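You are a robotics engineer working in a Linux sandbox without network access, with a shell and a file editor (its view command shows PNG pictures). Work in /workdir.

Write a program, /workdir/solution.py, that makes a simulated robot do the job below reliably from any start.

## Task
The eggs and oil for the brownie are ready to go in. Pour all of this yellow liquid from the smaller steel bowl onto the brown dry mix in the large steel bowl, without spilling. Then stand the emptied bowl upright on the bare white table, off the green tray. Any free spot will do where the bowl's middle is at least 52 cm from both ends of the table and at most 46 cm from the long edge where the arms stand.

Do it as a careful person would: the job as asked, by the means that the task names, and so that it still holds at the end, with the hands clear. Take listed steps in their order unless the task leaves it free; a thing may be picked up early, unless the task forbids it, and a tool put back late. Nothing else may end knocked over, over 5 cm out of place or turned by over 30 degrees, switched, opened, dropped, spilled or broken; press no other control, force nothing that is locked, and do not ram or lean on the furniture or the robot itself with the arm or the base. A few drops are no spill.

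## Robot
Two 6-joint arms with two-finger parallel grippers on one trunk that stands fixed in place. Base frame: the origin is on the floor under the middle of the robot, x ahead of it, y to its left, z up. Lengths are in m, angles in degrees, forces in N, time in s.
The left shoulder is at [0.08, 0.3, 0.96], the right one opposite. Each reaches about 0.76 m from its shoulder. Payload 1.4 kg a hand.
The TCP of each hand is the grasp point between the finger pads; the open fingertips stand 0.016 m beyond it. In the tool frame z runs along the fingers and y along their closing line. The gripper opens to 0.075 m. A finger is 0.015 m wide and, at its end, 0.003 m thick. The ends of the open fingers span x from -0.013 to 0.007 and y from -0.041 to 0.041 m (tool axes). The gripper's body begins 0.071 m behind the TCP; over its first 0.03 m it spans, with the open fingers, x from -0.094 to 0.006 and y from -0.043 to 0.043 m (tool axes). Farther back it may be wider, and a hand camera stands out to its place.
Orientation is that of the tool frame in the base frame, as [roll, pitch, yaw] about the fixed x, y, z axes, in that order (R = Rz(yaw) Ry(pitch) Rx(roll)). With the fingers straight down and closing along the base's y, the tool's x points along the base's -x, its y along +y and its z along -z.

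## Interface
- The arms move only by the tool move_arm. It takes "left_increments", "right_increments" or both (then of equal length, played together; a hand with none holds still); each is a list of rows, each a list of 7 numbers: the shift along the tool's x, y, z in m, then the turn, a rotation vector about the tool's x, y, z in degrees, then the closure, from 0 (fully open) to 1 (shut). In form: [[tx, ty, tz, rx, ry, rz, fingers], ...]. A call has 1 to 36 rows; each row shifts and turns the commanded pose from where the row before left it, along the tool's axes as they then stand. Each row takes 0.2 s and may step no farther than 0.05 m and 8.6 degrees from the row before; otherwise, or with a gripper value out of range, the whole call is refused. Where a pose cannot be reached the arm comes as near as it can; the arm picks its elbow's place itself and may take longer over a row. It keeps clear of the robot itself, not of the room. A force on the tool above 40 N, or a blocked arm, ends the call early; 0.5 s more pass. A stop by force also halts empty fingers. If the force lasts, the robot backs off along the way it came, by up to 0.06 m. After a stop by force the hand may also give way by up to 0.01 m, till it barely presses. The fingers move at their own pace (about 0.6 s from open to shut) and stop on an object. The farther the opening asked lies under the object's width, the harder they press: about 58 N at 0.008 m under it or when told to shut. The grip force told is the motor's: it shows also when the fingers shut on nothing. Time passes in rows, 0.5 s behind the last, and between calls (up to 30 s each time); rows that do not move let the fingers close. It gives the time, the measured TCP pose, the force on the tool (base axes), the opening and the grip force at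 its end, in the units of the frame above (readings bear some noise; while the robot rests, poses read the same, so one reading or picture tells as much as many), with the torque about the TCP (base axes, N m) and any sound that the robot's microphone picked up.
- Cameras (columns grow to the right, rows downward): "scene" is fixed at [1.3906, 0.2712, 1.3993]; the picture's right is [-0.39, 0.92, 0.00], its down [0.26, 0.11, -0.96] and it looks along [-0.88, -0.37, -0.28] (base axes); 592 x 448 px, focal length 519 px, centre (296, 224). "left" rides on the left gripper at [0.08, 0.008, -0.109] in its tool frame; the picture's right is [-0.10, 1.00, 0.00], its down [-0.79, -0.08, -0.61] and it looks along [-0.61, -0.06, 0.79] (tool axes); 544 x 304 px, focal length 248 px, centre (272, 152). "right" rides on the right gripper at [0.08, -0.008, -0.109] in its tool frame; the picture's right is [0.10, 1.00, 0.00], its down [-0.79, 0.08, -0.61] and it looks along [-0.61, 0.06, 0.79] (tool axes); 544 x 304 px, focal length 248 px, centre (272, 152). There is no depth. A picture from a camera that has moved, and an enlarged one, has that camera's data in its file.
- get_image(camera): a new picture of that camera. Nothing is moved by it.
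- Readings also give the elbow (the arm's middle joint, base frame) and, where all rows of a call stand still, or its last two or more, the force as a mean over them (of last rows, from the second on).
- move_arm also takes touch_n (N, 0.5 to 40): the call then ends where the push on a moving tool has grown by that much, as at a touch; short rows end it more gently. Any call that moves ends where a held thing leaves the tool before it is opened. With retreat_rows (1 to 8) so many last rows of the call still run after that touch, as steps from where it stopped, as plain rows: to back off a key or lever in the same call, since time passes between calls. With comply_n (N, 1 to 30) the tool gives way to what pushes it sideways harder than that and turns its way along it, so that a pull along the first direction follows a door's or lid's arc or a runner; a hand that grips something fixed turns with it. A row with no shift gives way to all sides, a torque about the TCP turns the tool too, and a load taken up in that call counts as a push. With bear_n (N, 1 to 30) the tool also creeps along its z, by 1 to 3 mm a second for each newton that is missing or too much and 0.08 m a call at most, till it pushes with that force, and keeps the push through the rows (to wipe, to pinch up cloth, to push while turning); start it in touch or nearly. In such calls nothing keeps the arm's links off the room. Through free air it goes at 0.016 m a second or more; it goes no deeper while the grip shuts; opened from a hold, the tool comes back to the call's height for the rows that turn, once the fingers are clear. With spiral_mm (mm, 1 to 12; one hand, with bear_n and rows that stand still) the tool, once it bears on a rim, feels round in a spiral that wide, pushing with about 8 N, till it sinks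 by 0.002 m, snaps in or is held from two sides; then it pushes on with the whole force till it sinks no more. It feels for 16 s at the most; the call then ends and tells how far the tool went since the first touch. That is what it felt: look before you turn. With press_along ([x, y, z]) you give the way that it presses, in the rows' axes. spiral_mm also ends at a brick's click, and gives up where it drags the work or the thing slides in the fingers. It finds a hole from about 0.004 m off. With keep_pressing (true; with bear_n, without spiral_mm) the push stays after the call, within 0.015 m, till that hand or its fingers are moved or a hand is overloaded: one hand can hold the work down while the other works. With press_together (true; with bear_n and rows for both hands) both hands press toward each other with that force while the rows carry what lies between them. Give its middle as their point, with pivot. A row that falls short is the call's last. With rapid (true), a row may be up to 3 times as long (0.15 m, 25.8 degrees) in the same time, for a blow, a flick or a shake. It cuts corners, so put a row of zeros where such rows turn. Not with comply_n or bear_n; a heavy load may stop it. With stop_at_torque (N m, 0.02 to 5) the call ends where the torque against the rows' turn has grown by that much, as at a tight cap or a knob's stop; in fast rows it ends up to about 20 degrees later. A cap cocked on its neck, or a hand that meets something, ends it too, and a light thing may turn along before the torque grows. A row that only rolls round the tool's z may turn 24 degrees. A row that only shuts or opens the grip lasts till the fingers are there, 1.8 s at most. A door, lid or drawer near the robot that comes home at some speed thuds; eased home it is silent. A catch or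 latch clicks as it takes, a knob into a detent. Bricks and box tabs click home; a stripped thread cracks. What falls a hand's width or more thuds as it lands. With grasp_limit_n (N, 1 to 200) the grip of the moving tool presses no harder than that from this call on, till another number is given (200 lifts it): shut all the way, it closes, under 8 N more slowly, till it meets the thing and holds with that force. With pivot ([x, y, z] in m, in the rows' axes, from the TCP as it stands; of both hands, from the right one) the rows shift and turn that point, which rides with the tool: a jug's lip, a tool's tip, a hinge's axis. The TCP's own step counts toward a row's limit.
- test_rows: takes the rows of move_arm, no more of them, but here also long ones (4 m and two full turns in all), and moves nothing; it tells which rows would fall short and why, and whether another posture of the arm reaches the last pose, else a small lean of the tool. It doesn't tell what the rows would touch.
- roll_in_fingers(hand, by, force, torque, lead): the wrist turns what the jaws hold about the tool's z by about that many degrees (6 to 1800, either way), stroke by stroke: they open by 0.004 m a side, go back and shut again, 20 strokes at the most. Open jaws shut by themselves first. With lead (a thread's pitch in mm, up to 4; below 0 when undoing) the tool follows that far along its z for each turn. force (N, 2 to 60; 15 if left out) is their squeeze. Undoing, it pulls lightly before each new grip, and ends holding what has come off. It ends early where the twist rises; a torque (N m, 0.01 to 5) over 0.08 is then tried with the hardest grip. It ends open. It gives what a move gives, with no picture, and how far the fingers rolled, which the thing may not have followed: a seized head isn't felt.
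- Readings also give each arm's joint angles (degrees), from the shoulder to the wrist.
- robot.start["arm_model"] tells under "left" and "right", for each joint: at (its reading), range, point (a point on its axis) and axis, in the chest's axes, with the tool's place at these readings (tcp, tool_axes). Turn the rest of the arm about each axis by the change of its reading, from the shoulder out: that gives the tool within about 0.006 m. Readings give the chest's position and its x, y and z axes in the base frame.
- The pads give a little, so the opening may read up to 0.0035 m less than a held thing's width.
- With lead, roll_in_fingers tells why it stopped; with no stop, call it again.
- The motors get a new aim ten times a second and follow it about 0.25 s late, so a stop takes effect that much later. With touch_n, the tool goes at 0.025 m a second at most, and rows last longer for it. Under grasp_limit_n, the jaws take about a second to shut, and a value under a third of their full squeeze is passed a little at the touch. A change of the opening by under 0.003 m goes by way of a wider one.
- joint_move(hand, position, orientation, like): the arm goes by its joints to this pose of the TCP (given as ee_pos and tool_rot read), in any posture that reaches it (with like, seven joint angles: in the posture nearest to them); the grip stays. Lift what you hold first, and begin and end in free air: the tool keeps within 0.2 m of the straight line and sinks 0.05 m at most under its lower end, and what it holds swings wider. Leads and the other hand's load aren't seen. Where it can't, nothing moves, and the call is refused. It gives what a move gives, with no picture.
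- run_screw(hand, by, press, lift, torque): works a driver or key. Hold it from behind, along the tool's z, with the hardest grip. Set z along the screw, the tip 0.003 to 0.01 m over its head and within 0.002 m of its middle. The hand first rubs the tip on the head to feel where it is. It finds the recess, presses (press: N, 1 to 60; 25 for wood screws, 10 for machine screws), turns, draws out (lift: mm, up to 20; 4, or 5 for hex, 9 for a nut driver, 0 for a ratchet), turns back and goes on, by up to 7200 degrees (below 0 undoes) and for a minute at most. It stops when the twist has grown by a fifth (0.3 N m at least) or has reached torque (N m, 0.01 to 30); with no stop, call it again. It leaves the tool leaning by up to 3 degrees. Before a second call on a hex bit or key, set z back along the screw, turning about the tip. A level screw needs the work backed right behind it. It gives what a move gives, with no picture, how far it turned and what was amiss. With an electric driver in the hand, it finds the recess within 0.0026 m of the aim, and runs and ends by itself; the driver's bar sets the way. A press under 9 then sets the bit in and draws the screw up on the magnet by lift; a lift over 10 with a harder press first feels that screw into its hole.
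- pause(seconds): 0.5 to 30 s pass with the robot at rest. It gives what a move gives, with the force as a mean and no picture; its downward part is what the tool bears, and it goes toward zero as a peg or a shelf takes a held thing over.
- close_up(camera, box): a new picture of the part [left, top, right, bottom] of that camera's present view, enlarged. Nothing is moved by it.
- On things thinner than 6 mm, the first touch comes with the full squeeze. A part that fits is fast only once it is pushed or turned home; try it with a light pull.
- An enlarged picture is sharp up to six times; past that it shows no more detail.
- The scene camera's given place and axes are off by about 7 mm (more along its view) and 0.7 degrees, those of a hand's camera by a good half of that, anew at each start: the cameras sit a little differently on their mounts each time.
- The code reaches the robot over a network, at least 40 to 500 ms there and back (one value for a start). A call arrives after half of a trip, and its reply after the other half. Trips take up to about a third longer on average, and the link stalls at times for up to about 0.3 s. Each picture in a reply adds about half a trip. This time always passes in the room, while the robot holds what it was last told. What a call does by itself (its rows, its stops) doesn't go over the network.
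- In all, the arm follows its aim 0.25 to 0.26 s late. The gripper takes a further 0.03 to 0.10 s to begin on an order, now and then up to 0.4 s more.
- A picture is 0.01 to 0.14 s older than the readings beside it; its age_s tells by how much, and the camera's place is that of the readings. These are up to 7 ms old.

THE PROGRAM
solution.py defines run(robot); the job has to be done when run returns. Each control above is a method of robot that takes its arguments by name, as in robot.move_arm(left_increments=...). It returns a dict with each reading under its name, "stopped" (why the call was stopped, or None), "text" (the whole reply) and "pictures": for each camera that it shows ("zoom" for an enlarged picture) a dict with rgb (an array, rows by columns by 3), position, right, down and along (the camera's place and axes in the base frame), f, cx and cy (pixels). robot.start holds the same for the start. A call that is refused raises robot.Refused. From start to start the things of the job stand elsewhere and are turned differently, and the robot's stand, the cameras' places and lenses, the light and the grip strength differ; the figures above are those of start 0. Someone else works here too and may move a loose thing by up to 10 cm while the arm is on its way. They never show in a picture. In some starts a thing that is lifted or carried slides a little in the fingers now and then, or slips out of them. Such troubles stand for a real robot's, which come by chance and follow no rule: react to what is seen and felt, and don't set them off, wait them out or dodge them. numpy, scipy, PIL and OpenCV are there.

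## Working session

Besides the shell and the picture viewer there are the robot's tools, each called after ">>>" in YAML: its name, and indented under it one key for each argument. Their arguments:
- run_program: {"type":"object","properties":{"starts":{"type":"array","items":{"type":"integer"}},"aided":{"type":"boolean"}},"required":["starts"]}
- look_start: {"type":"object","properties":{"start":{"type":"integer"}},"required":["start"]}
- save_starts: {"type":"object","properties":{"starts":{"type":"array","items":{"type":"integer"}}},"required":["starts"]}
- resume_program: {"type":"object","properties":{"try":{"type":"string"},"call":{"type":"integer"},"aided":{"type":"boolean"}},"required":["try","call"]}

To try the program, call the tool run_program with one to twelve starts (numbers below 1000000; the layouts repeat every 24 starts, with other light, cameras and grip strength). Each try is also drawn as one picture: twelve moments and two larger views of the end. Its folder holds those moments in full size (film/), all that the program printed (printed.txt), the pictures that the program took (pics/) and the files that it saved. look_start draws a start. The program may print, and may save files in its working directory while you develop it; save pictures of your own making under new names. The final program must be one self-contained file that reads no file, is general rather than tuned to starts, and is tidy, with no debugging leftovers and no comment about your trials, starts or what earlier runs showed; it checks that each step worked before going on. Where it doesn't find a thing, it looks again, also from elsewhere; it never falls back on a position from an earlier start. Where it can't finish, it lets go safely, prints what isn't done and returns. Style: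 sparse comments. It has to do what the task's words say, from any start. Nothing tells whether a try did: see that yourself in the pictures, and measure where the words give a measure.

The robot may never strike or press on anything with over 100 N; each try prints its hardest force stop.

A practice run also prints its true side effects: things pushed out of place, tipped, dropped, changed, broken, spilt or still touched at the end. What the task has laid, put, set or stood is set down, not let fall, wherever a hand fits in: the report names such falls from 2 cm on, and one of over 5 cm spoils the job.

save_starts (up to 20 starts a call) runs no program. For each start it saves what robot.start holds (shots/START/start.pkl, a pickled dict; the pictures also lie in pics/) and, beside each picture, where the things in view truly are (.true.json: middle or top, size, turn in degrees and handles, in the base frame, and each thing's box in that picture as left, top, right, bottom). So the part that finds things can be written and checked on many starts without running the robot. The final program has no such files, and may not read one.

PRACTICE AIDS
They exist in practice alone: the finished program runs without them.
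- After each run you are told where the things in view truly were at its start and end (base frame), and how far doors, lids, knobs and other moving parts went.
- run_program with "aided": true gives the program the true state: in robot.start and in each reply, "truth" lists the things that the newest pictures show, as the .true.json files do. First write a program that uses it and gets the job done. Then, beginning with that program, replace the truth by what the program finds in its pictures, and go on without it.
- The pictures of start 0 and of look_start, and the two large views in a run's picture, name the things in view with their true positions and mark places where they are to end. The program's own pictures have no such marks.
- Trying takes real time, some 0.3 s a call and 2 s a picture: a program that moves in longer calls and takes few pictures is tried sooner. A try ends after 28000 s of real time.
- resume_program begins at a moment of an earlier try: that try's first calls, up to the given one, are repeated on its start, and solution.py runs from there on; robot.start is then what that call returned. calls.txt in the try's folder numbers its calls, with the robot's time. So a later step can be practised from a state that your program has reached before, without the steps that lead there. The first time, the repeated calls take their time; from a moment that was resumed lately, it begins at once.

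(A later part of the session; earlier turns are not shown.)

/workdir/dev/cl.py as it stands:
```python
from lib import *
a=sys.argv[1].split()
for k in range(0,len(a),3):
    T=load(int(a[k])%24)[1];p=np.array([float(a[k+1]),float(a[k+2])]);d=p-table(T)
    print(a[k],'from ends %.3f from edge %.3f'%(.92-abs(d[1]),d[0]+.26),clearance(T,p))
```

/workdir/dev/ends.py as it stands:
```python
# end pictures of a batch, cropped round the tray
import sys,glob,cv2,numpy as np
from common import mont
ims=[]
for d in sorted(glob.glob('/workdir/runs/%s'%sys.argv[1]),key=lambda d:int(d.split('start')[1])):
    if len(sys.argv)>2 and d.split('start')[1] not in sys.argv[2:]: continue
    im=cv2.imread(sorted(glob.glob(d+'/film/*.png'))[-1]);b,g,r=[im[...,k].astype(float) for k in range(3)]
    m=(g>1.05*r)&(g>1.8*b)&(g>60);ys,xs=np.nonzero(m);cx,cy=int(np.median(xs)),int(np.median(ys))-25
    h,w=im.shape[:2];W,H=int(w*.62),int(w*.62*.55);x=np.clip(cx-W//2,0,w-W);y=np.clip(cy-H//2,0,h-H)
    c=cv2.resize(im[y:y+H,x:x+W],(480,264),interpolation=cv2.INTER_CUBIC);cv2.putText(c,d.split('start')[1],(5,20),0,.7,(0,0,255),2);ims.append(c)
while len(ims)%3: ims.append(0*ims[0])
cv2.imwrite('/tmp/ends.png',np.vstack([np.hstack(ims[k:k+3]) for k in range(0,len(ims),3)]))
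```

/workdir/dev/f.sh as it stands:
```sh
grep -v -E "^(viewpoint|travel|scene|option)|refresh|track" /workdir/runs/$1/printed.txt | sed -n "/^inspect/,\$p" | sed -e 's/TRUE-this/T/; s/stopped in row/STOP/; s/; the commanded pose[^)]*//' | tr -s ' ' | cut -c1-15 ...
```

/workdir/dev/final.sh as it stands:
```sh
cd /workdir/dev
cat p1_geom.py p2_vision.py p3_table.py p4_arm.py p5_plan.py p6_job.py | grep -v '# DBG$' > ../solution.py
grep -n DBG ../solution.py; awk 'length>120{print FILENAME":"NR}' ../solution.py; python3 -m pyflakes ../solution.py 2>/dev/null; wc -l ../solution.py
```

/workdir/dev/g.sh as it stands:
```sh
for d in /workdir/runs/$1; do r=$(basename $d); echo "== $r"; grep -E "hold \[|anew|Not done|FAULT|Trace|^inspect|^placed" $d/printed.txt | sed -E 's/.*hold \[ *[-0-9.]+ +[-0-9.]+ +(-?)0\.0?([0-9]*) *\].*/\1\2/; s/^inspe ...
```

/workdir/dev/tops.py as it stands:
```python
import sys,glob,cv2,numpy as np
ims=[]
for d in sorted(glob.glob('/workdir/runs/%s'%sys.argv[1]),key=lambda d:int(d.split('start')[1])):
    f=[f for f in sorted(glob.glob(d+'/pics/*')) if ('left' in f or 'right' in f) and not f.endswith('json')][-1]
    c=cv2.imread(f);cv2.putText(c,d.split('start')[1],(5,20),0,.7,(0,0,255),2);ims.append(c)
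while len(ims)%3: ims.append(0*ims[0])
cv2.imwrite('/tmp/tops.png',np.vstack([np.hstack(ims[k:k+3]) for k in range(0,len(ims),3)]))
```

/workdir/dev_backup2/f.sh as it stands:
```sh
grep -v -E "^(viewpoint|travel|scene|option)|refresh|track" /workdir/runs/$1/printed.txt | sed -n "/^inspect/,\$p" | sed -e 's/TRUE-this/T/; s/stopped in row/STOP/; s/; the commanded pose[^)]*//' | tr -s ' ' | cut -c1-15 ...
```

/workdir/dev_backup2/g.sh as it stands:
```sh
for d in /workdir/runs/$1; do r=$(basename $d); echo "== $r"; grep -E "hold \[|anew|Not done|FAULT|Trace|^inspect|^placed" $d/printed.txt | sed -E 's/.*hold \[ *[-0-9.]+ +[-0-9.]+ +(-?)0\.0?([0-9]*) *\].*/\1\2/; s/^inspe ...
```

>>> run_program:
  starts: [80,87,88,90]
  aided: true

```text
start 80: the program ran to its end; ended at 168 s after 89 calls; force stops 0; side effects: none; picture: runs/023_start80/film.png
truly, at the start (base frame, m): small mixing bowl middle [0.484, -0.161, 0.95], turned 90.0 degrees; large mixing bowl middle [0.524, 0.084, 0.961], turned 90.0 degrees; white table top [0.57, -0.05, 0.9], turned 90.0 degrees; hazelnut dish middle [0.47, 0.445, 0.923], turned 90.0 degrees; cocoa tin middle [0.39, 0.55, 0.963], turned 75.0 degrees; cake tin middle [0.465, -0.585, 0.937], turned 90.0 degrees; fork middle [0.576, 0.143, 0.98], turned -111.0 degrees; silicone spatula middle [0.465, -0.745, 0.906], turned -178.0 degrees; serving tray middle [0.521, -0.028, 0.915], turned 90.0 degrees; cereal bowl middle [0.648, -0.497, 0.931], turned 90.0 degrees; spoon middle [0.515, 0.65, 0.909], turned 98.0 degrees
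truly, at the end (base frame, m): small mixing bowl middle [0.4, -0.37, 0.946], turned 80.0 degrees; large mixing bowl middle [0.524, 0.084, 0.961], turned 90.0 degrees; white table top [0.57, -0.05, 0.9], turned 90.0 degrees; small hanging ring middle [0.33, -0.292, 0.962], turned to 72.9 degrees (shut 8.0, open 100.0); fork middle [0.575, 0.143, 0.98], turned -111.0 degrees; cake tin middle [0.465, -0.585, 0.937], turned 90.0 degrees
truly, parts that move: large hanging ring turns from 8 (shut) to 100 (open) degrees: 33.2 at the start, 33.2 to 34.3 on the way, 34.3 at the end; split ring turns from -70 (shut) to 70 (open) degrees: 0 at the start, 0 to 0 on the way, 0 at the end; small hanging ring turns from 8 (shut) to 100 (open) degrees: 90 at the start, 13.9 to 90.1 on the way, 72.9 at the end

start 87: the program ran to its end; ended at 172 s after 91 calls; force stops 0; side effects: none; picture: runs/023_start87/film.png
truly, at the start (base frame, m): small mixing bowl middle [0.532, -0.269, 0.95], turned 90.0 degrees; large mixing bowl middle [0.572, -0.024, 0.961], turned 90.0 degrees; hazelnut dish middle [0.47, 0.445, 0.923], turned 90.0 degrees; lid middle [0.39, 0.55, 1.02], turned 75.0 degrees; cocoa tin middle [0.39, 0.55, 0.963], turned 75.0 degrees; cake tin middle [0.465, -0.585, 0.937], turned 90.0 degrees; small hanging ring middle [0.453, -0.207, 0.965], turned to 90.0 degrees (shut 8.0, open 100.0); silicone spatula middle [0.465, -0.745, 0.906], turned -178.0 degrees; lid middle [0.4, 0.67, 1.067], turned 90.0 degrees; sugar jar middle [0.4, 0.67, 0.982], turned 90.0 degrees; fork middle [0.624, 0.035, 0.98], turned -111.0 degrees; cereal bowl middle [0.648, -0.497, 0.931], turned 90.0 degrees; spoon middle [0.515, 0.65, 0.909], turned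 98.0 degrees
truly, at the end (base frame, m): small mixing bowl middle [0.405, 0.211, 0.946], turned 113.0 degrees; large mixing bowl middle [0.572, -0.024, 0.961], turned 90.0 degrees; small hanging ring middle [0.304, 0.239, 0.962], turned to 73.9 degrees (shut 8.0, open 100.0); cake tin middle [0.465, -0.585, 0.937], turned 90.0 degrees
truly, parts that move: small hanging ring turns from 8 (shut) to 100 (open) degrees: 90 at the start, 18.2 to 90.9 on the way, 73.9 at the end; large hanging ring turns from 8 (shut) to 100 (open) degrees: 33.2 at the start, 33.2 to 34.2 on the way, 34.2 at the end; split ring turns from -70 (shut) to 70 (open) degrees: 0 at the start, 0 to 0 on the way, 0 at the end

start 88: the program ran to its end; ended at 338 s after 185 calls; force stops 0; side effects: none; picture: runs/023_start88/film.png
truly, at the start (base frame, m): small mixing bowl middle [0.532, -0.214, 0.95], turned 90.0 degrees; large mixing bowl middle [0.572, 0.031, 0.961], turned 90.0 degrees; cake tin middle [0.465, -0.535, 0.937], turned 90.0 degrees; hazelnut dish middle [0.47, 0.495, 0.923], turned 90.0 degrees; lid middle [0.39, 0.6, 1.02], turned 75.0 degrees; cocoa tin middle [0.39, 0.6, 0.963], turned 75.0 degrees; silicone spatula middle [0.465, -0.695, 0.906], turned -178.0 degrees; fork middle [0.624, 0.09, 0.98], turned -111.0 degrees; small hanging ring middle [0.453, -0.152, 0.965], turned to 90.0 degrees (shut 8.0, open 100.0); cereal bowl middle [0.648, -0.447, 0.931], turned 90.0 degrees; whisk middle [0.475, -0.79, 0.927], turned 168.0 degrees
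truly, at the end (base frame, m): small mixing bowl middle [0.38, 0.235, 0.946], turned 71.0 degrees; large mixing bowl middle [0.572, 0.031, 0.961], turned 90.0 degrees; small hanging ring middle [0.323, 0.321, 0.961], turned to 80.4 degrees (shut 8.0, open 100.0); cake tin middle [0.465, -0.535, 0.937], turned 90.0 degrees
truly, parts that move: small hanging ring turns from 8 (shut) to 100 (open) degrees: 90 at the start, 48.5 to 90 on the way, 80.4 at the end; large hanging ring turns from 8 (shut) to 100 (open) degrees: 33.2 at the start, 33.2 to 35.1 on the way, 35.1 at the end; split ring turns from -70 (shut) to 70 (open) degrees: 0 at the start, 0 to 0 on the way, 0 at the end

start 90: the program ran to its end; ended at 174 s after 89 calls; force stops 0; side effects: none; picture: runs/023_start90/film.png
truly, at the start (base frame, m): small mixing bowl middle [0.603, -0.161, 0.95], turned 90.0 degrees; large mixing bowl middle [0.643, 0.084, 0.961], turned 90.0 degrees; white table top [0.57, -0.05, 0.9], turned 90.0 degrees; hazelnut dish middle [0.47, 0.445, 0.923], turned 90.0 degrees; lid middle [0.39, 0.55, 1.02], turned 75.0 degrees; cocoa tin middle [0.39, 0.55, 0.963], turned 75.0 degrees; cake tin middle [0.465, -0.585, 0.937], turned 90.0 degrees; silicone spatula middle [0.465, -0.745, 0.906], turned -178.0 degrees; fork middle [0.695, 0.143, 0.98], turned -111.0 degrees; cereal bowl middle [0.648, -0.497, 0.931], turned 90.0 degrees; spoon middle [0.515, 0.65, 0.909], turned 98.0 degrees
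truly, at the end (base frame, m): small mixing bowl middle [0.415, -0.348, 0.946], turned 79.0 degrees; large mixing bowl middle [0.643, 0.084, 0.961], turned 90.0 degrees; white table top [0.57, -0.05, 0.9], turned 90.0 degrees; small hanging ring middle [0.345, -0.268, 0.962], turned to 72.0 degrees (shut 8.0, open 100.0); lid middle [0.39, 0.55, 1.02], turned 75.0 degrees; cocoa tin middle [0.39, 0.55, 0.963], turned 75.0 degrees; hazelnut dish middle [0.47, 0.445, 0.923], turned 90.0 degrees; cake tin middle [0.465, -0.585, 0.937], turned 90.0 degrees
truly, parts that move: small hanging ring turns from 8 (shut) to 100 (open) degrees: 90 at the start, 44.1 to 90.4 on the way, 72 at the end; large hanging ring turns from 8 (shut) to 100 (open) degrees: 33.2 at the start, 33.2 to 34.3 on the way, 34.3 at the end; split ring turns from -70 (shut) to 70 (open) degrees: 0 at the start, 0 to 0 on the way, 0 at the end
```

```bash
cd /workdir/dev; bash g.sh '023*' | paste - - | cut -c1-400; python3 ends.py '023*'; bash f.sh 023_start88 | grep -B5 -A3 anew | cut -c1-130; bash final.sh; cmp ../solution.py solution_022.py && echo same
```

```text
== 023_start80	GRASP -34 -33 -33 -33 -32 -35 -36 -4 -4 -38 -43 -42 -43 placed [ 0.394 -0.359  0.99 ] 0.404 0.808 0.016
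== 023_start87	GRASP -37 -32 -32 -33 -34 -33 -42 -42 -42 -44 -35 -32 -35 placed [0.403 0.222 0.99 ] 1.025 0.868 0.035
== 023_start88	GRASP -4 -37 -18 <the bowl has slid in the fingers.> -16 -2 GRASP -35 <the hand no longer bears the bowl.> -05 -08 GRASP -39 -38 -39 -42 -42 -39 -4 -51 -51 -4 -27 -22 -23 placed [0.38  0.238 0.987] 1.183 0.869 0.004
== 023_start90	GRASP -34 -33 -32 -32 -32 -34 -34 -35 -35 -37 -37 -33 -35 placed [ 0.426 -0.347  0.992] 0.56 0.821 0.041
 hold [ 0.089 0.014 -0.037] [-0.62 0.428 -0.658] yellow 0.552 nan
 37 r 5 t 76.2 (166) e [4. 3. 9.] lag [-0. 0.3 1. 0. -0.8 -0.7] ld 5.7/42 w 0.0104 50 
 held T [ 4. 5. -17.] tilt 7/0 room 65.0 62.0
 39 gauge S d [ 6. 8. -29.] 8.6 sc 0.70 [0.66 0.75] T [-2. -7. -3.] tilt 7/7
 hold [ 0.097 0.016 -0.018] [-0.648 0.528 -0.55 ] yellow nan nan
Taking the job up anew: the bowl has slid in the fingers.
 41 gauge S d [-3. -2. -1.] 0.3 sc 0.72 [0.69 0.75] T [ 0. -4. -2.] tilt 7/7
 hold [ 0.094 0.015 -0.016] [-0.645 0.526 -0.554] yellow nan nan
 42 r 9 t 80.7 (222) e [-2. 2. -0.] lag [-0.2 0.1 0.4 -0.9 -0.3 0.3] ld 5.7/60 w 0.0104 51 
--
 hold [ 0.089 0.014 -0.035] [-0.622 0.436 -0.651] yellow 0.826 nan
 82 r 6 t 156.9 (444) e [-0. 0. -1.] lag [-0.1 -0.1 -0.1 0.1 0. 0. ] ld 3.4/31 w 0.0099 50 
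 held T [ 0. -1. -2.] tilt 3/4 room 62.0 61.0
 83 r 9 t 159.4 (456) e [15. 5. 30.] lag [-0. 1.5 1.4 2.9 -1.7 -1.6] ld 5.7/15 w 0.0101 50 
 held T [ 9. 10. -10.] tilt 12/0 room 66.0 62.0
Taking the job up anew: the hand no longer bears the bowl.
Some liquid may have been spilt.
 85 gauge S d [-10. -11. -10.] 13.1 sc 0.56 [0.62 0.5 ] T [-0. 1. -2.] tilt 12/7
 hold [ 0.095 0.012 -0.005] [-0.654 0.584 -0.481] yellow 1.0 nan
1209 ../solution.py
same
```

View /tmp/ends.png

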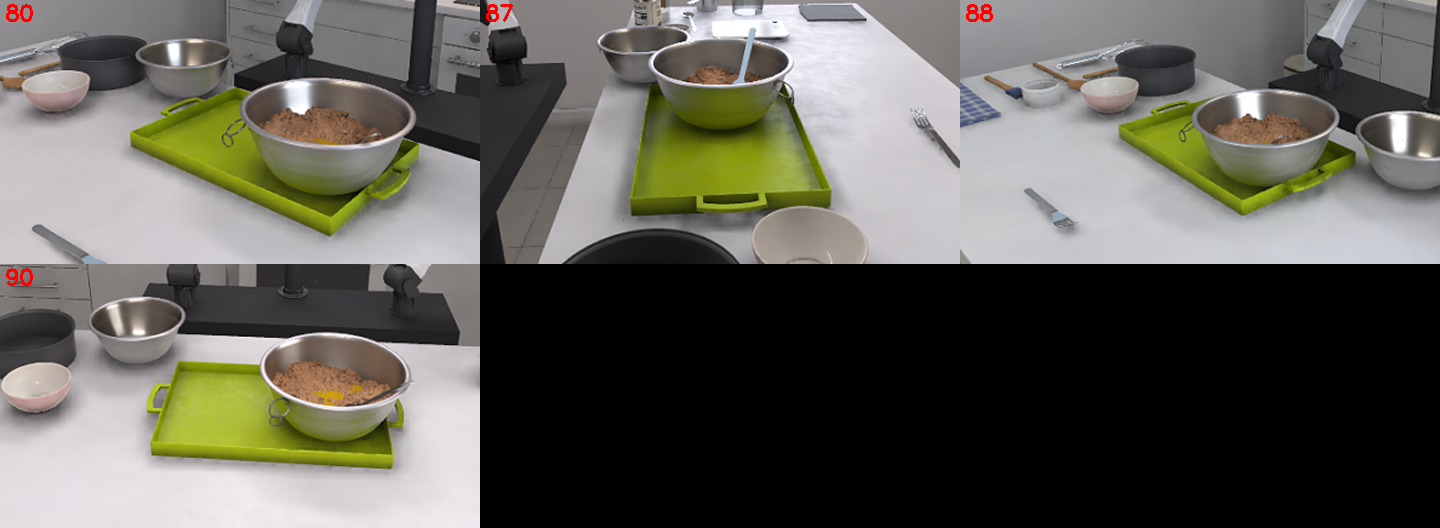

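>>> run_program:
  starts: [24001,24003,24005,24007,24009,24010,24014,24015,24016,24017,24018,24019]
  aided: false

```text
start 24001: the program ran to its end; ended at 157 s after 94 calls; force stops 0; side effects: none; picture: runs/024_start24001/film.png
truly, at the start (base frame, m): small mixing bowl middle [0.532, -0.23, 0.95], turned 90.0 degrees; large mixing bowl middle [0.572, 0.015, 0.961], turned 90.0 degrees; cake tin middle [0.465, -0.535, 0.937], turned 90.0 degrees; hazelnut dish middle [0.47, 0.495, 0.923], turned 90.0 degrees; lid middle [0.39, 0.6, 1.02], turned 75.0 degrees; cocoa tin middle [0.39, 0.6, 0.963], turned 75.0 degrees; silicone spatula middle [0.465, -0.695, 0.906], turned -178.0 degrees; small hanging ring middle [0.453, -0.168, 0.965], turned to 90.0 degrees (shut 8.0, open 100.0); fork middle [0.624, 0.074, 0.98], turned -111.0 degrees; cereal bowl middle [0.648, -0.447, 0.931], turned 90.0 degrees; lid middle [0.4, 0.72, 1.067], turned 90.0 degrees; sugar jar middle [0.4, 0.72, 0.982], turned 90.0 degrees; whisk middle [0.475, -0.79, 0.927], turned 168.0 degrees
truly, at the end (base frame, m): small mixing bowl middle [0.398, 0.223, 0.946], turned 116.0 degrees; large mixing bowl middle [0.572, 0.015, 0.961], turned 90.0 degrees; small hanging ring middle [0.296, 0.244, 0.962], turned to 77.2 degrees (shut 8.0, open 100.0); cake tin middle [0.465, -0.535, 0.937], turned 90.0 degrees
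truly, parts that move: small hanging ring turns from 8 (shut) to 100 (open) degrees: 90 at the start, 15.2 to 90.4 on the way, 77.2 at the end; large hanging ring turns from 8 (shut) to 100 (open) degrees: 33.2 at the start, 33.2 to 34.2 on the way, 34.2 at the end; split ring turns from -70 (shut) to 70 (open) degrees: 0 at the start, 0 to 0 on the way, 0 at the end

start 24003: the program ran to its end; ended at 166 s after 97 calls; force stops 0; side effects: none; picture: runs/024_start24003/film.png
truly, at the start (base frame, m): small mixing bowl middle [0.442, -0.161, 0.95], turned 90.0 degrees; large mixing bowl middle [0.482, 0.084, 0.961], turned 90.0 degrees; white table top [0.62, -0.05, 0.9], turned 90.0 degrees; hazelnut dish middle [0.52, 0.445, 0.923], turned 90.0 degrees; cocoa tin middle [0.44, 0.55, 0.963], turned 75.0 degrees; fork middle [0.534, 0.143, 0.98], turned -111.0 degrees; cake tin middle [0.515, -0.585, 0.937], turned 90.0 degrees; lid middle [0.44, 0.55, 1.02], turned 75.0 degrees; serving tray middle [0.479, -0.028, 0.915], turned 90.0 degrees; silicone spatula middle [0.515, -0.745, 0.906], turned -178.0 degrees; cereal bowl middle [0.698, -0.497, 0.931], turned 90.0 degrees; large hanging ring middle [0.592, -0.017, 0.992], turned to 33.2 degrees (shut 8.0, open 100.0)
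truly, at the end (base frame, m): small mixing bowl middle [0.442, -0.372, 0.946], turned 95.0 degrees; large mixing bowl middle [0.482, 0.084, 0.961], turned 90.0 degrees; white table top [0.62, -0.05, 0.9], turned 90.0 degrees; small hanging ring middle [0.353, -0.315, 0.962], turned to 72.6 degrees (shut 8.0, open 100.0); fork middle [0.533, 0.142, 0.979], turned -111.0 degrees
truly, parts that move: large hanging ring turns from 8 (shut) to 100 (open) degrees: 33.2 at the start, 33.2 to 34.4 on the way, 34.4 at the end; split ring turns from -70 (shut) to 70 (open) degrees: 0 at the start, 0 to 0 on the way, 0 at the end; small hanging ring turns from 8 (shut) to 100 (open) degrees: 90 at the start, 10.2 to 92.1 on the way, 72.6 at the end

start 24005: the program ran to its end; ended at 179 s after 92 calls; force stops 0; side effects: none; picture: runs/024_start24005/film.png
truly, at the start (base frame, m): small mixing bowl middle [0.532, -0.158, 0.95], turned 90.0 degrees; large mixing bowl middle [0.572, 0.087, 0.961], turned 90.0 degrees; lid middle [0.39, 0.45, 1.02], turned 75.0 degrees; cocoa tin middle [0.39, 0.45, 0.963], turned 75.0 degrees; hazelnut dish middle [0.47, 0.345, 0.923], turned 90.0 degrees; sugar jar middle [0.4, 0.57, 0.982], turned 90.0 degrees; cake tin middle [0.465, -0.685, 0.937], turned 90.0 degrees; fork middle [0.624, 0.146, 0.98], turned -111.0 degrees; kitchen scale middle [0.685, 0.425, 0.909], turned 90.0 degrees; small hanging ring middle [0.453, -0.096, 0.965], turned to 90.0 degrees (shut 8.0, open 100.0); serving tray middle [0.569, -0.025, 0.915], turned 90.0 degrees; cereal bowl middle [0.648, -0.597, 0.931], turned 90.0 degrees
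truly, at the end (base frame, m): small mixing bowl middle [0.443, -0.412, 0.946], turned 70.0 degrees; large mixing bowl middle [0.572, 0.087, 0.961], turned 90.0 degrees; white table top [0.57, -0.15, 0.9], turned 90.0 degrees; small hanging ring middle [0.388, -0.324, 0.962], turned to 75.6 degrees (shut 8.0, open 100.0); lid middle [0.39, 0.45, 1.02], turned 75.0 degrees; cocoa tin middle [0.39, 0.45, 0.963], turned 75.0 degrees; hazelnut dish middle [0.47, 0.345, 0.923], turned 90.0 degrees; fork middle [0.622, 0.145, 0.979], turned -110.0 degrees
truly, parts that move: small hanging ring turns from 8 (shut) to 100 (open) degrees: 90 at the start, 9.9 to 91.1 on the way, 75.6 at the end; large hanging ring turns from 8 (shut) to 100 (open) degrees: 33.2 at the start, 33.2 to 34.8 on the way, 34.8 at the end; split ring turns from -70 (shut) to 70 (open) degrees: 0 at the start, 0 to 0 on the way, 0 at the end

start 24007: the program ran to its end; ended at 192 s after 101 calls; force stops 0; side effects: none; picture: runs/024_start24007/film.png
truly, at the start (base frame, m): small mixing bowl middle [0.518, -0.011, 0.95], turned 90.0 degrees; large mixing bowl middle [0.558, 0.234, 0.961], turned 90.0 degrees; white table top [0.62, 0.1, 0.9], turned 90.0 degrees; cake tin middle [0.515, -0.435, 0.937], turned 90.0 degrees; hazelnut dish middle [0.52, 0.595, 0.923], turned 90.0 degrees; fork middle [0.61, 0.293, 0.98], turned -111.0 degrees; serving tray middle [0.555, 0.122, 0.915], turned 90.0 degrees; cereal bowl middle [0.698, -0.347, 0.931], turned 90.0 degrees
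truly, at the end (base frame, m): small mixing bowl middle [0.454, -0.235, 0.946], turned 41.0 degrees; large mixing bowl middle [0.558, 0.233, 0.961], turned 90.0 degrees; white table top [0.62, 0.1, 0.9], turned 90.0 degrees; fork middle [0.609, 0.292, 0.979], turned -110.0 degrees; small hanging ring middle [0.449, -0.137, 0.961], turned to 97.9 degrees (shut 8.0, open 100.0)
truly, parts that move: small hanging ring turns from 8 (shut) to 100 (open) degrees: 90 at the start, 90 to 97.9 on the way, 97.9 at the end; large hanging ring turns from 8 (shut) to 100 (open) degrees: 33.2 at the start, 33.2 to 35.7 on the way, 35.7 at the end; split ring turns from -70 (shut) to 70 (open) degrees: 0 at the start, 0 to 0 on the way, 0 at the end

start 24009: the program ran to its end; ended at 147 s after 89 calls; force stops 0; side effects: none; picture: runs/024_start24009/film.png
truly, at the start (base frame, m): small mixing bowl middle [0.597, -0.211, 0.95], turned 90.0 degrees; large mixing bowl middle [0.637, 0.034, 0.961], turned 90.0 degrees; white table top [0.57, -0.1, 0.9], turned 90.0 degrees; lid middle [0.39, 0.5, 1.02], turned 75.0 degrees; hazelnut dish middle [0.47, 0.395, 0.923], turned 90.0 degrees; cocoa tin middle [0.39, 0.5, 0.963], turned 75.0 degrees; cake tin middle [0.465, -0.635, 0.937], turned 90.0 degrees; lid middle [0.4, 0.62, 1.067], turned 90.0 degrees; sugar jar middle [0.4, 0.62, 0.982], turned 90.0 degrees; silicone spatula middle [0.465, -0.795, 0.906], turned -178.0 degrees; spoon middle [0.515, 0.6, 0.909], turned 98.0 degrees; small hanging ring middle [0.518, -0.149, 0.965], turned to 90.0 degrees (shut 8.0, open 100.0); cereal bowl middle [0.648, -0.547, 0.931], turned 90.0 degrees; kitchen scale middle [0.685, 0.475, 0.909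], turned 90.0 degrees; fork middle [0.689, 0.093, 0.98], turned -111.0 degrees
truly, at the end (base frame, m): small mixing bowl middle [0.417, -0.398, 0.946], turned 79.0 degrees; large mixing bowl middle [0.637, 0.034, 0.961], turned 90.0 degrees; white table top [0.57, -0.1, 0.9], turned 90.0 degrees; small hanging ring middle [0.348, -0.319, 0.962], turned to 73.3 degrees (shut 8.0, open 100.0); lid middle [0.39, 0.5, 1.02], turned 75.0 degrees; cocoa tin middle [0.39, 0.5, 0.963], turned 75.0 degrees; hazelnut dish middle [0.47, 0.395, 0.923], turned 90.0 degrees; lid middle [0.4, 0.62, 1.067], turned 90.0 degrees
truly, parts that move: small hanging ring turns from 8 (shut) to 100 (open) degrees: 90 at the start, 12.1 to 90.8 on the way, 73.3 at the end; large hanging ring turns from 8 (shut) to 100 (open) degrees: 33.2 at the start, 33.2 to 34.1 on the way, 34.1 at the end; split ring turns from -70 (shut) to 70 (open) degrees: 0 at the start, 0 to 0 on the way, 0 at the end

start 24010: the program ran to its end; ended at 248 s after 158 calls; force stops 0; side effects: none; picture: runs/024_start24010/film.png
truly, at the start (base frame, m): small mixing bowl middle [0.387, -0.161, 0.95], turned 90.0 degrees; large mixing bowl middle [0.427, 0.084, 0.961], turned 90.0 degrees; white table top [0.57, -0.05, 0.9], turned 90.0 degrees; fork middle [0.479, 0.143, 0.98], turned -111.0 degrees; hazelnut dish middle [0.47, 0.445, 0.923], turned 90.0 degrees; lid middle [0.39, 0.55, 1.02], turned 75.0 degrees; cocoa tin middle [0.39, 0.55, 0.963], turned 75.0 degrees; cake tin middle [0.465, -0.585, 0.937], turned 90.0 degrees; silicone spatula middle [0.465, -0.745, 0.906], turned -178.0 degrees; serving tray middle [0.424, -0.028, 0.915], turned 90.0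 degrees; large hanging ring middle [0.537, -0.017, 0.992], turned to 33.2 degrees (shut 8.0, open 100.0); split ring middle [0.551, -0.021, 0.973], turned to 0.0 degrees (shut -70.0, open 70.0); cereal bowl middle [0.648, -0.497, 0.931], turned 90.0 degrees
truly, at the end (base frame, m): small mixing bowl middle [0.674, -0.328, 0.946], turned 66.0 degrees; large mixing bowl middle [0.427, 0.084, 0.961], turned 90.0 degrees; white table top [0.57, -0.05, 0.9], turned 90.0 degrees; serving tray middle [0.424, -0.028, 0.915], turned 90.0 degrees; cake tin middle [0.465, -0.585, 0.937], turned 90.0 degrees; small hanging ring middle [0.624, -0.235, 0.962], turned to 71.8 degrees (shut 8.0, open 100.0)
truly, parts that move: large hanging ring turns from 8 (shut) to 100 (open) degrees: 33.2 at the start, 33.2 to 34.5 on the way, 34.5 at the end; split ring turns from -70 (shut) to 70 (open) degrees: 0 at the start, 0 to 0 on the way, 0 at the end; small hanging ring turns from 8 (shut) to 100 (open) degrees: 90 at the start, 54.7 to 90 on the way, 71.8 at the end
Taking the job up anew: the bowl has slid in the fingers.

start 24014: the program ran to its end; ended at 164 s after 92 calls; force stops 0; side effects: none; picture: runs/024_start24014/film.png
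truly, at the start (base frame, m): small mixing bowl middle [0.598, -0.211, 0.95], turned 90.0 degrees; large mixing bowl middle [0.638, 0.034, 0.961], turned 90.0 degrees; white table top [0.57, -0.1, 0.9], turned 90.0 degrees; lid middle [0.39, 0.5, 1.02], turned 75.0 degrees; hazelnut dish middle [0.47, 0.395, 0.923], turned 90.0 degrees; cocoa tin middle [0.39, 0.5, 0.963], turned 75.0 degrees; cake tin middle [0.465, -0.635, 0.937], turned 90.0 degrees; sugar jar middle [0.4, 0.62, 0.982], turned 90.0 degrees; silicone spatula middle [0.465, -0.795, 0.906], turned -178.0 degrees; spoon middle [0.515, 0.6, 0.909], turned 98.0 degrees; small hanging ring middle [0.519, -0.149, 0.965], turned to 90.0 degrees (shut 8.0, open 100.0); cereal bowl middle [0.648, -0.547, 0.931], turned 90.0 degrees; kitchen scale middle [0.685, 0.475, 0.909], turned 90.0 degrees; fork middle [0.69, 0.093, 0.98], turned -111.0 degrees
truly, at the end (base frame, m): small mixing bowl middle [0.418, -0.393, 0.946], turned 92.0 degrees; large mixing bowl middle [0.638, 0.034, 0.961], turned 90.0 degrees; white table top [0.57, -0.1, 0.9], turned 90.0 degrees; small hanging ring middle [0.332, -0.331, 0.962], turned to 72.0 degrees (shut 8.0, open 100.0); lid middle [0.39, 0.5, 1.02], turned 75.0 degrees; cocoa tin middle [0.39, 0.5, 0.963], turned 75.0 degrees; hazelnut dish middle [0.47, 0.395, 0.923], turned 90.0 degrees
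truly, parts that move: small hanging ring turns from 8 (shut) to 100 (open) degrees: 90 at the start, 9.8 to 90.6 on the way, 72 at the end; large hanging ring turns from 8 (shut) to 100 (open) degrees: 33.2 at the start, 33.2 to 34.3 on the way, 34.3 at the end; split ring turns from -70 (shut) to 70 (open) degrees: 0 at the start, 0 to 0 on the way, 0 at the end

start 24015: the program ran to its end; ended at 232 s after 137 calls; force stops 0; side effects: none; picture: runs/024_start24015/film.png
truly, at the start (base frame, m): small mixing bowl middle [0.532, -0.269, 0.95], turned 90.0 degrees; large mixing bowl middle [0.572, -0.024, 0.961], turned 90.0 degrees; hazelnut dish middle [0.47, 0.445, 0.923], turned 90.0 degrees; lid middle [0.39, 0.55, 1.02], turned 75.0 degrees; cocoa tin middle [0.39, 0.55, 0.963], turned 75.0 degrees; cake tin middle [0.465, -0.585, 0.937], turned 90.0 degrees; silicone spatula middle [0.465, -0.745, 0.906], turned -178.0 degrees; lid middle [0.4, 0.67, 1.067], turned 90.0 degrees; sugar jar middle [0.4, 0.67, 0.982], turned 90.0 degrees; fork middle [0.624, 0.035, 0.98], turned -111.0 degrees; cereal bowl middle [0.648, -0.497, 0.931], turned 90.0 degrees; spoon middle [0.515, 0.65, 0.909], turned 98.0 degrees
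truly, at the end (base frame, m): small mixing bowl middle [0.408, 0.203, 0.946], turned 95.0 degrees; large mixing bowl middle [0.572, -0.024, 0.961], turned 90.0 degrees; small hanging ring middle [0.319, 0.26, 0.962], turned to 72.9 degrees (shut 8.0, open 100.0); cake tin middle [0.465, -0.585, 0.937], turned 90.0 degrees
truly, parts that move: small hanging ring turns from 8 (shut) to 100 (open) degrees: 90 at the start, 20.1 to 90 on the way, 72.9 at the end; large hanging ring turns from 8 (shut) to 100 (open) degrees: 33.2 at the start, 33.2 to 34.6 on the way, 34.6 at the end; split ring turns from -70 (shut) to 70 (open) degrees: 0 at the start, 0 to 0 on the way, 0 at the end
Taking the job up anew: the bowl has slid in the fingers.

start 24016: the program ran to its end; ended at 171 s after 95 calls; force stops 0; side effects: none; picture: runs/024_start24016/film.png
truly, at the start (base frame, m): small mixing bowl middle [0.532, -0.214, 0.95], turned 90.0 degrees; large mixing bowl middle [0.572, 0.031, 0.961], turned 90.0 degrees; cake tin middle [0.465, -0.535, 0.937], turned 90.0 degrees; hazelnut dish middle [0.47, 0.495, 0.923], turned 90.0 degrees; lid middle [0.39, 0.6, 1.02], turned 75.0 degrees; cocoa tin middle [0.39, 0.6, 0.963], turned 75.0 degrees; silicone spatula middle [0.465, -0.695, 0.906], turned -178.0 degrees; fork middle [0.624, 0.09, 0.98], turned -111.0 degrees; small hanging ring middle [0.453, -0.152, 0.965], turned to 90.0 degrees (shut 8.0, open 100.0); cereal bowl middle [0.648, -0.447, 0.931], turned 90.0 degrees; whisk middle [0.475, -0.79, 0.927], turned 168.0 degrees
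truly, at the end (base frame, m): small mixing bowl middle [0.402, 0.256, 0.946], turned 92.0 degrees; large mixing bowl middle [0.572, 0.031, 0.961], turned 90.0 degrees; small hanging ring middle [0.317, 0.318, 0.962], turned to 73.2 degrees (shut 8.0, open 100.0); cake tin middle [0.465, -0.535, 0.937], turned 90.0 degrees
truly, parts that move: small hanging ring turns from 8 (shut) to 100 (open) degrees: 90 at the start, 8.6 to 90 on the way, 73.2 at the end; large hanging ring turns from 8 (shut) to 100 (open) degrees: 33.2 at the start, 33.2 to 34.3 on the way, 34.3 at the end; split ring turns from -70 (shut) to 70 (open) degrees: 0 at the start, 0 to 0 on the way, 0 at the end

start 24017: the program ran to its end; ended at 168 s after 91 calls; force stops 0; side effects: none; picture: runs/024_start24017/film.png
truly, at the start (base frame, m): small mixing bowl middle [0.582, -0.031, 0.95], turned 90.0 degrees; large mixing bowl middle [0.622, 0.214, 0.961], turned 90.0 degrees; hazelnut dish middle [0.52, 0.495, 0.923], turned 90.0 degrees; cake tin middle [0.515, -0.535, 0.937], turned 90.0 degrees; serving tray middle [0.619, 0.102, 0.915], turned 90.0 degrees; fork middle [0.674, 0.273, 0.98], turned -111.0 degrees; cereal bowl middle [0.698, -0.447, 0.931], turned 90.0 degrees; silicone spatula middle [0.515, -0.695, 0.906], turned -178.0 degrees
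truly, at the end (base frame, m): small mixing bowl middle [0.445, -0.224, 0.946], turned 47.0 degrees; large mixing bowl middle [0.622, 0.214, 0.961], turned 90.0 degrees; white table top [0.62, 0.0, 0.9], turned 90.0 degrees; lid middle [0.44, 0.6, 1.02], turned 75.0 degrees; cocoa tin middle [0.44, 0.6, 0.963], turned 75.0 degrees; hazelnut dish middle [0.52, 0.495, 0.923], turned 90.0 degrees; small hanging ring middle [0.429, -0.125, 0.961], turned to 91.5 degrees (shut 8.0, open 100.0)
truly, parts that move: small hanging ring turns from 8 (shut) to 100 (open) degrees: 90 at the start, 89.9 to 92.3 on the way, 91.5 at the end; large hanging ring turns from 8 (shut) to 100 (open) degrees: 33.2 at the start, 33.2 to 34.2 on the way, 34.2 at the end; split ring turns from -70 (shut) to 70 (open) degrees: 0 at the start, 0 to 0 on the way, 0 at the end

start 24018: the program ran to its end; ended at 154 s after 91 calls; force stops 0; side effects: none; picture: runs/024_start24018/film.png
truly, at the start (base frame, m): small mixing bowl middle [0.603, -0.161, 0.95], turned 90.0 degrees; large mixing bowl middle [0.643, 0.084, 0.961], turned 90.0 degrees; white table top [0.57, -0.05, 0.9], turned 90.0 degrees; hazelnut dish middle [0.47, 0.445, 0.923], turned 90.0 degrees; cocoa tin middle [0.39, 0.55, 0.963], turned 75.0 degrees; cake tin middle [0.465, -0.585, 0.937], turned 90.0 degrees; silicone spatula middle [0.465, -0.745, 0.906], turned -178.0 degrees; fork middle [0.695, 0.143, 0.98], turned -111.0 degrees; cereal bowl middle [0.648, -0.497, 0.931], turned 90.0 degrees; spoon middle [0.515, 0.65, 0.909], turned 98.0 degrees
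truly, at the end (base frame, m): small mixing bowl middle [0.421, -0.343, 0.946], turned 82.0 degrees; large mixing bowl middle [0.643, 0.084, 0.961], turned 90.0 degrees; white table top [0.57, -0.05, 0.9], turned 90.0 degrees; small hanging ring middle [0.348, -0.268, 0.962], turned to 72.2 degrees (shut 8.0, open 100.0); lid middle [0.39, 0.55, 1.02], turned 75.0 degrees; hazelnut dish middle [0.47, 0.445, 0.923], turned 90.0 degrees; cocoa tin middle [0.39, 0.55, 0.963], turned 75.0 degrees
truly, parts that move: small hanging ring turns from 8 (shut) to 100 (open) degrees: 90 at the start, 11 to 91.3 on the way, 72.2 at the end; large hanging ring turns from 8 (shut) to 100 (open) degrees: 33.2 at the start, 33.2 to 34.3 on the way, 34.3 at the end; split ring turns from -70 (shut) to 70 (open) degrees: 0 at the start, 0 to 0 on the way, 0 at the end

start 24019: the program ran to its end; ended at 153 s after 92 calls; force stops 0; side effects: none; picture: runs/024_start24019/film.png
truly, at the start (base frame, m): small mixing bowl middle [0.532, -0.218, 0.95], turned 90.0 degrees; large mixing bowl middle [0.572, 0.027, 0.961], turned 90.0 degrees; white table top [0.57, -0.05, 0.9], turned 90.0 degrees; hazelnut dish middle [0.47, 0.445, 0.923], turned 90.0 degrees; lid middle [0.39, 0.55, 1.02], turned 75.0 degrees; cocoa tin middle [0.39, 0.55, 0.963], turned 75.0 degrees; cake tin middle [0.465, -0.585, 0.937], turned 90.0 degrees; silicone spatula middle [0.465, -0.745, 0.906], turned -178.0 degrees; small hanging ring middle [0.453, -0.156, 0.965], turned to 90.0 degrees (shut 8.0, open 100.0); fork middle [0.624, 0.086, 0.98], turned -111.0 degrees; cereal bowl middle [0.648, -0.497, 0.931], turned 90.0 degrees
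truly, at the end (base frame, m): small mixing bowl middle [0.391, 0.222, 0.946], turned 100.0 degrees; large mixing bowl middle [0.572, 0.027, 0.961], turned 90.0 degrees; white table top [0.57, -0.05, 0.9], turned 90.0 degrees; small hanging ring middle [0.299, 0.271, 0.962], turned to 73.7 degrees (shut 8.0, open 100.0); lid middle [0.39, 0.55, 1.02], turned 75.0 degrees; cake tin middle [0.465, -0.585, 0.937], turned 90.0 degrees
truly, parts that move: small hanging ring turns from 8 (shut) to 100 (open) degrees: 90 at the start, 8.5 to 90.1 on the way, 73.7 at the end; large hanging ring turns from 8 (shut) to 100 (open) degrees: 33.2 at the start, 33.2 to 34.6 on the way, 34.6 at the end; split ring turns from -70 (shut) to 70 (open) degrees: 0 at the start, 0 to 0 on the way, 0 at the end
```

```bash
cd /workdir/dev; python3 ends.py '024*'; python3 tops.py '024*'; python3 cl.py "24001 .398 .223 24003 .442 -.372 24005 .443 -.412 24007 .454 -.235 24009 .417 -.398 24010 .674 -.328 24014 .418 -.393 24015 .408 .203 24016 .402 .256 24017 .445 -.224 24018 .421 -.343 24019 .391 .222"; cmp ../solution.py solution_022.py && echo same
```

```text
24001 from ends 0.697 from edge 0.088 {'tray': 23, 'large': 28, 'near': 37}
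24003 from ends 0.598 from edge 0.082 {'tray': 17, 'tin': 23, 'near': 32}
24005 from ends 0.658 from edge 0.133 {'tin': 71, 'tray': 79, 'near': 82}
24007 from ends 0.585 from edge 0.094 {'tin': 7, 'tray': 41, 'near': 44}
24009 from ends 0.622 from edge 0.107 {'tin': 39, 'tray': 43, 'near': 56}
24010 from ends 0.642 from edge 0.364 {'cereal': 12, 'tray': 52, 'far': 96}
24014 from ends 0.627 from edge 0.108 {'tray': 39, 'tin': 44, 'near': 57}
24015 from ends 0.667 from edge 0.098 {'large': 37, 'tray': 40, 'near': 47}
24016 from ends 0.664 from edge 0.092 {'large': 39, 'tray': 39, 'near': 41}
24017 from ends 0.696 from edge 0.085 {'tray': 29, 'near': 35, 'tin': 116}
24018 from ends 0.627 from edge 0.111 {'tray': 40, 'tin': 43, 'near': 60}
24019 from ends 0.648 from edge 0.081 {'tray': 13, 'large': 23, 'near': 30}
same
```

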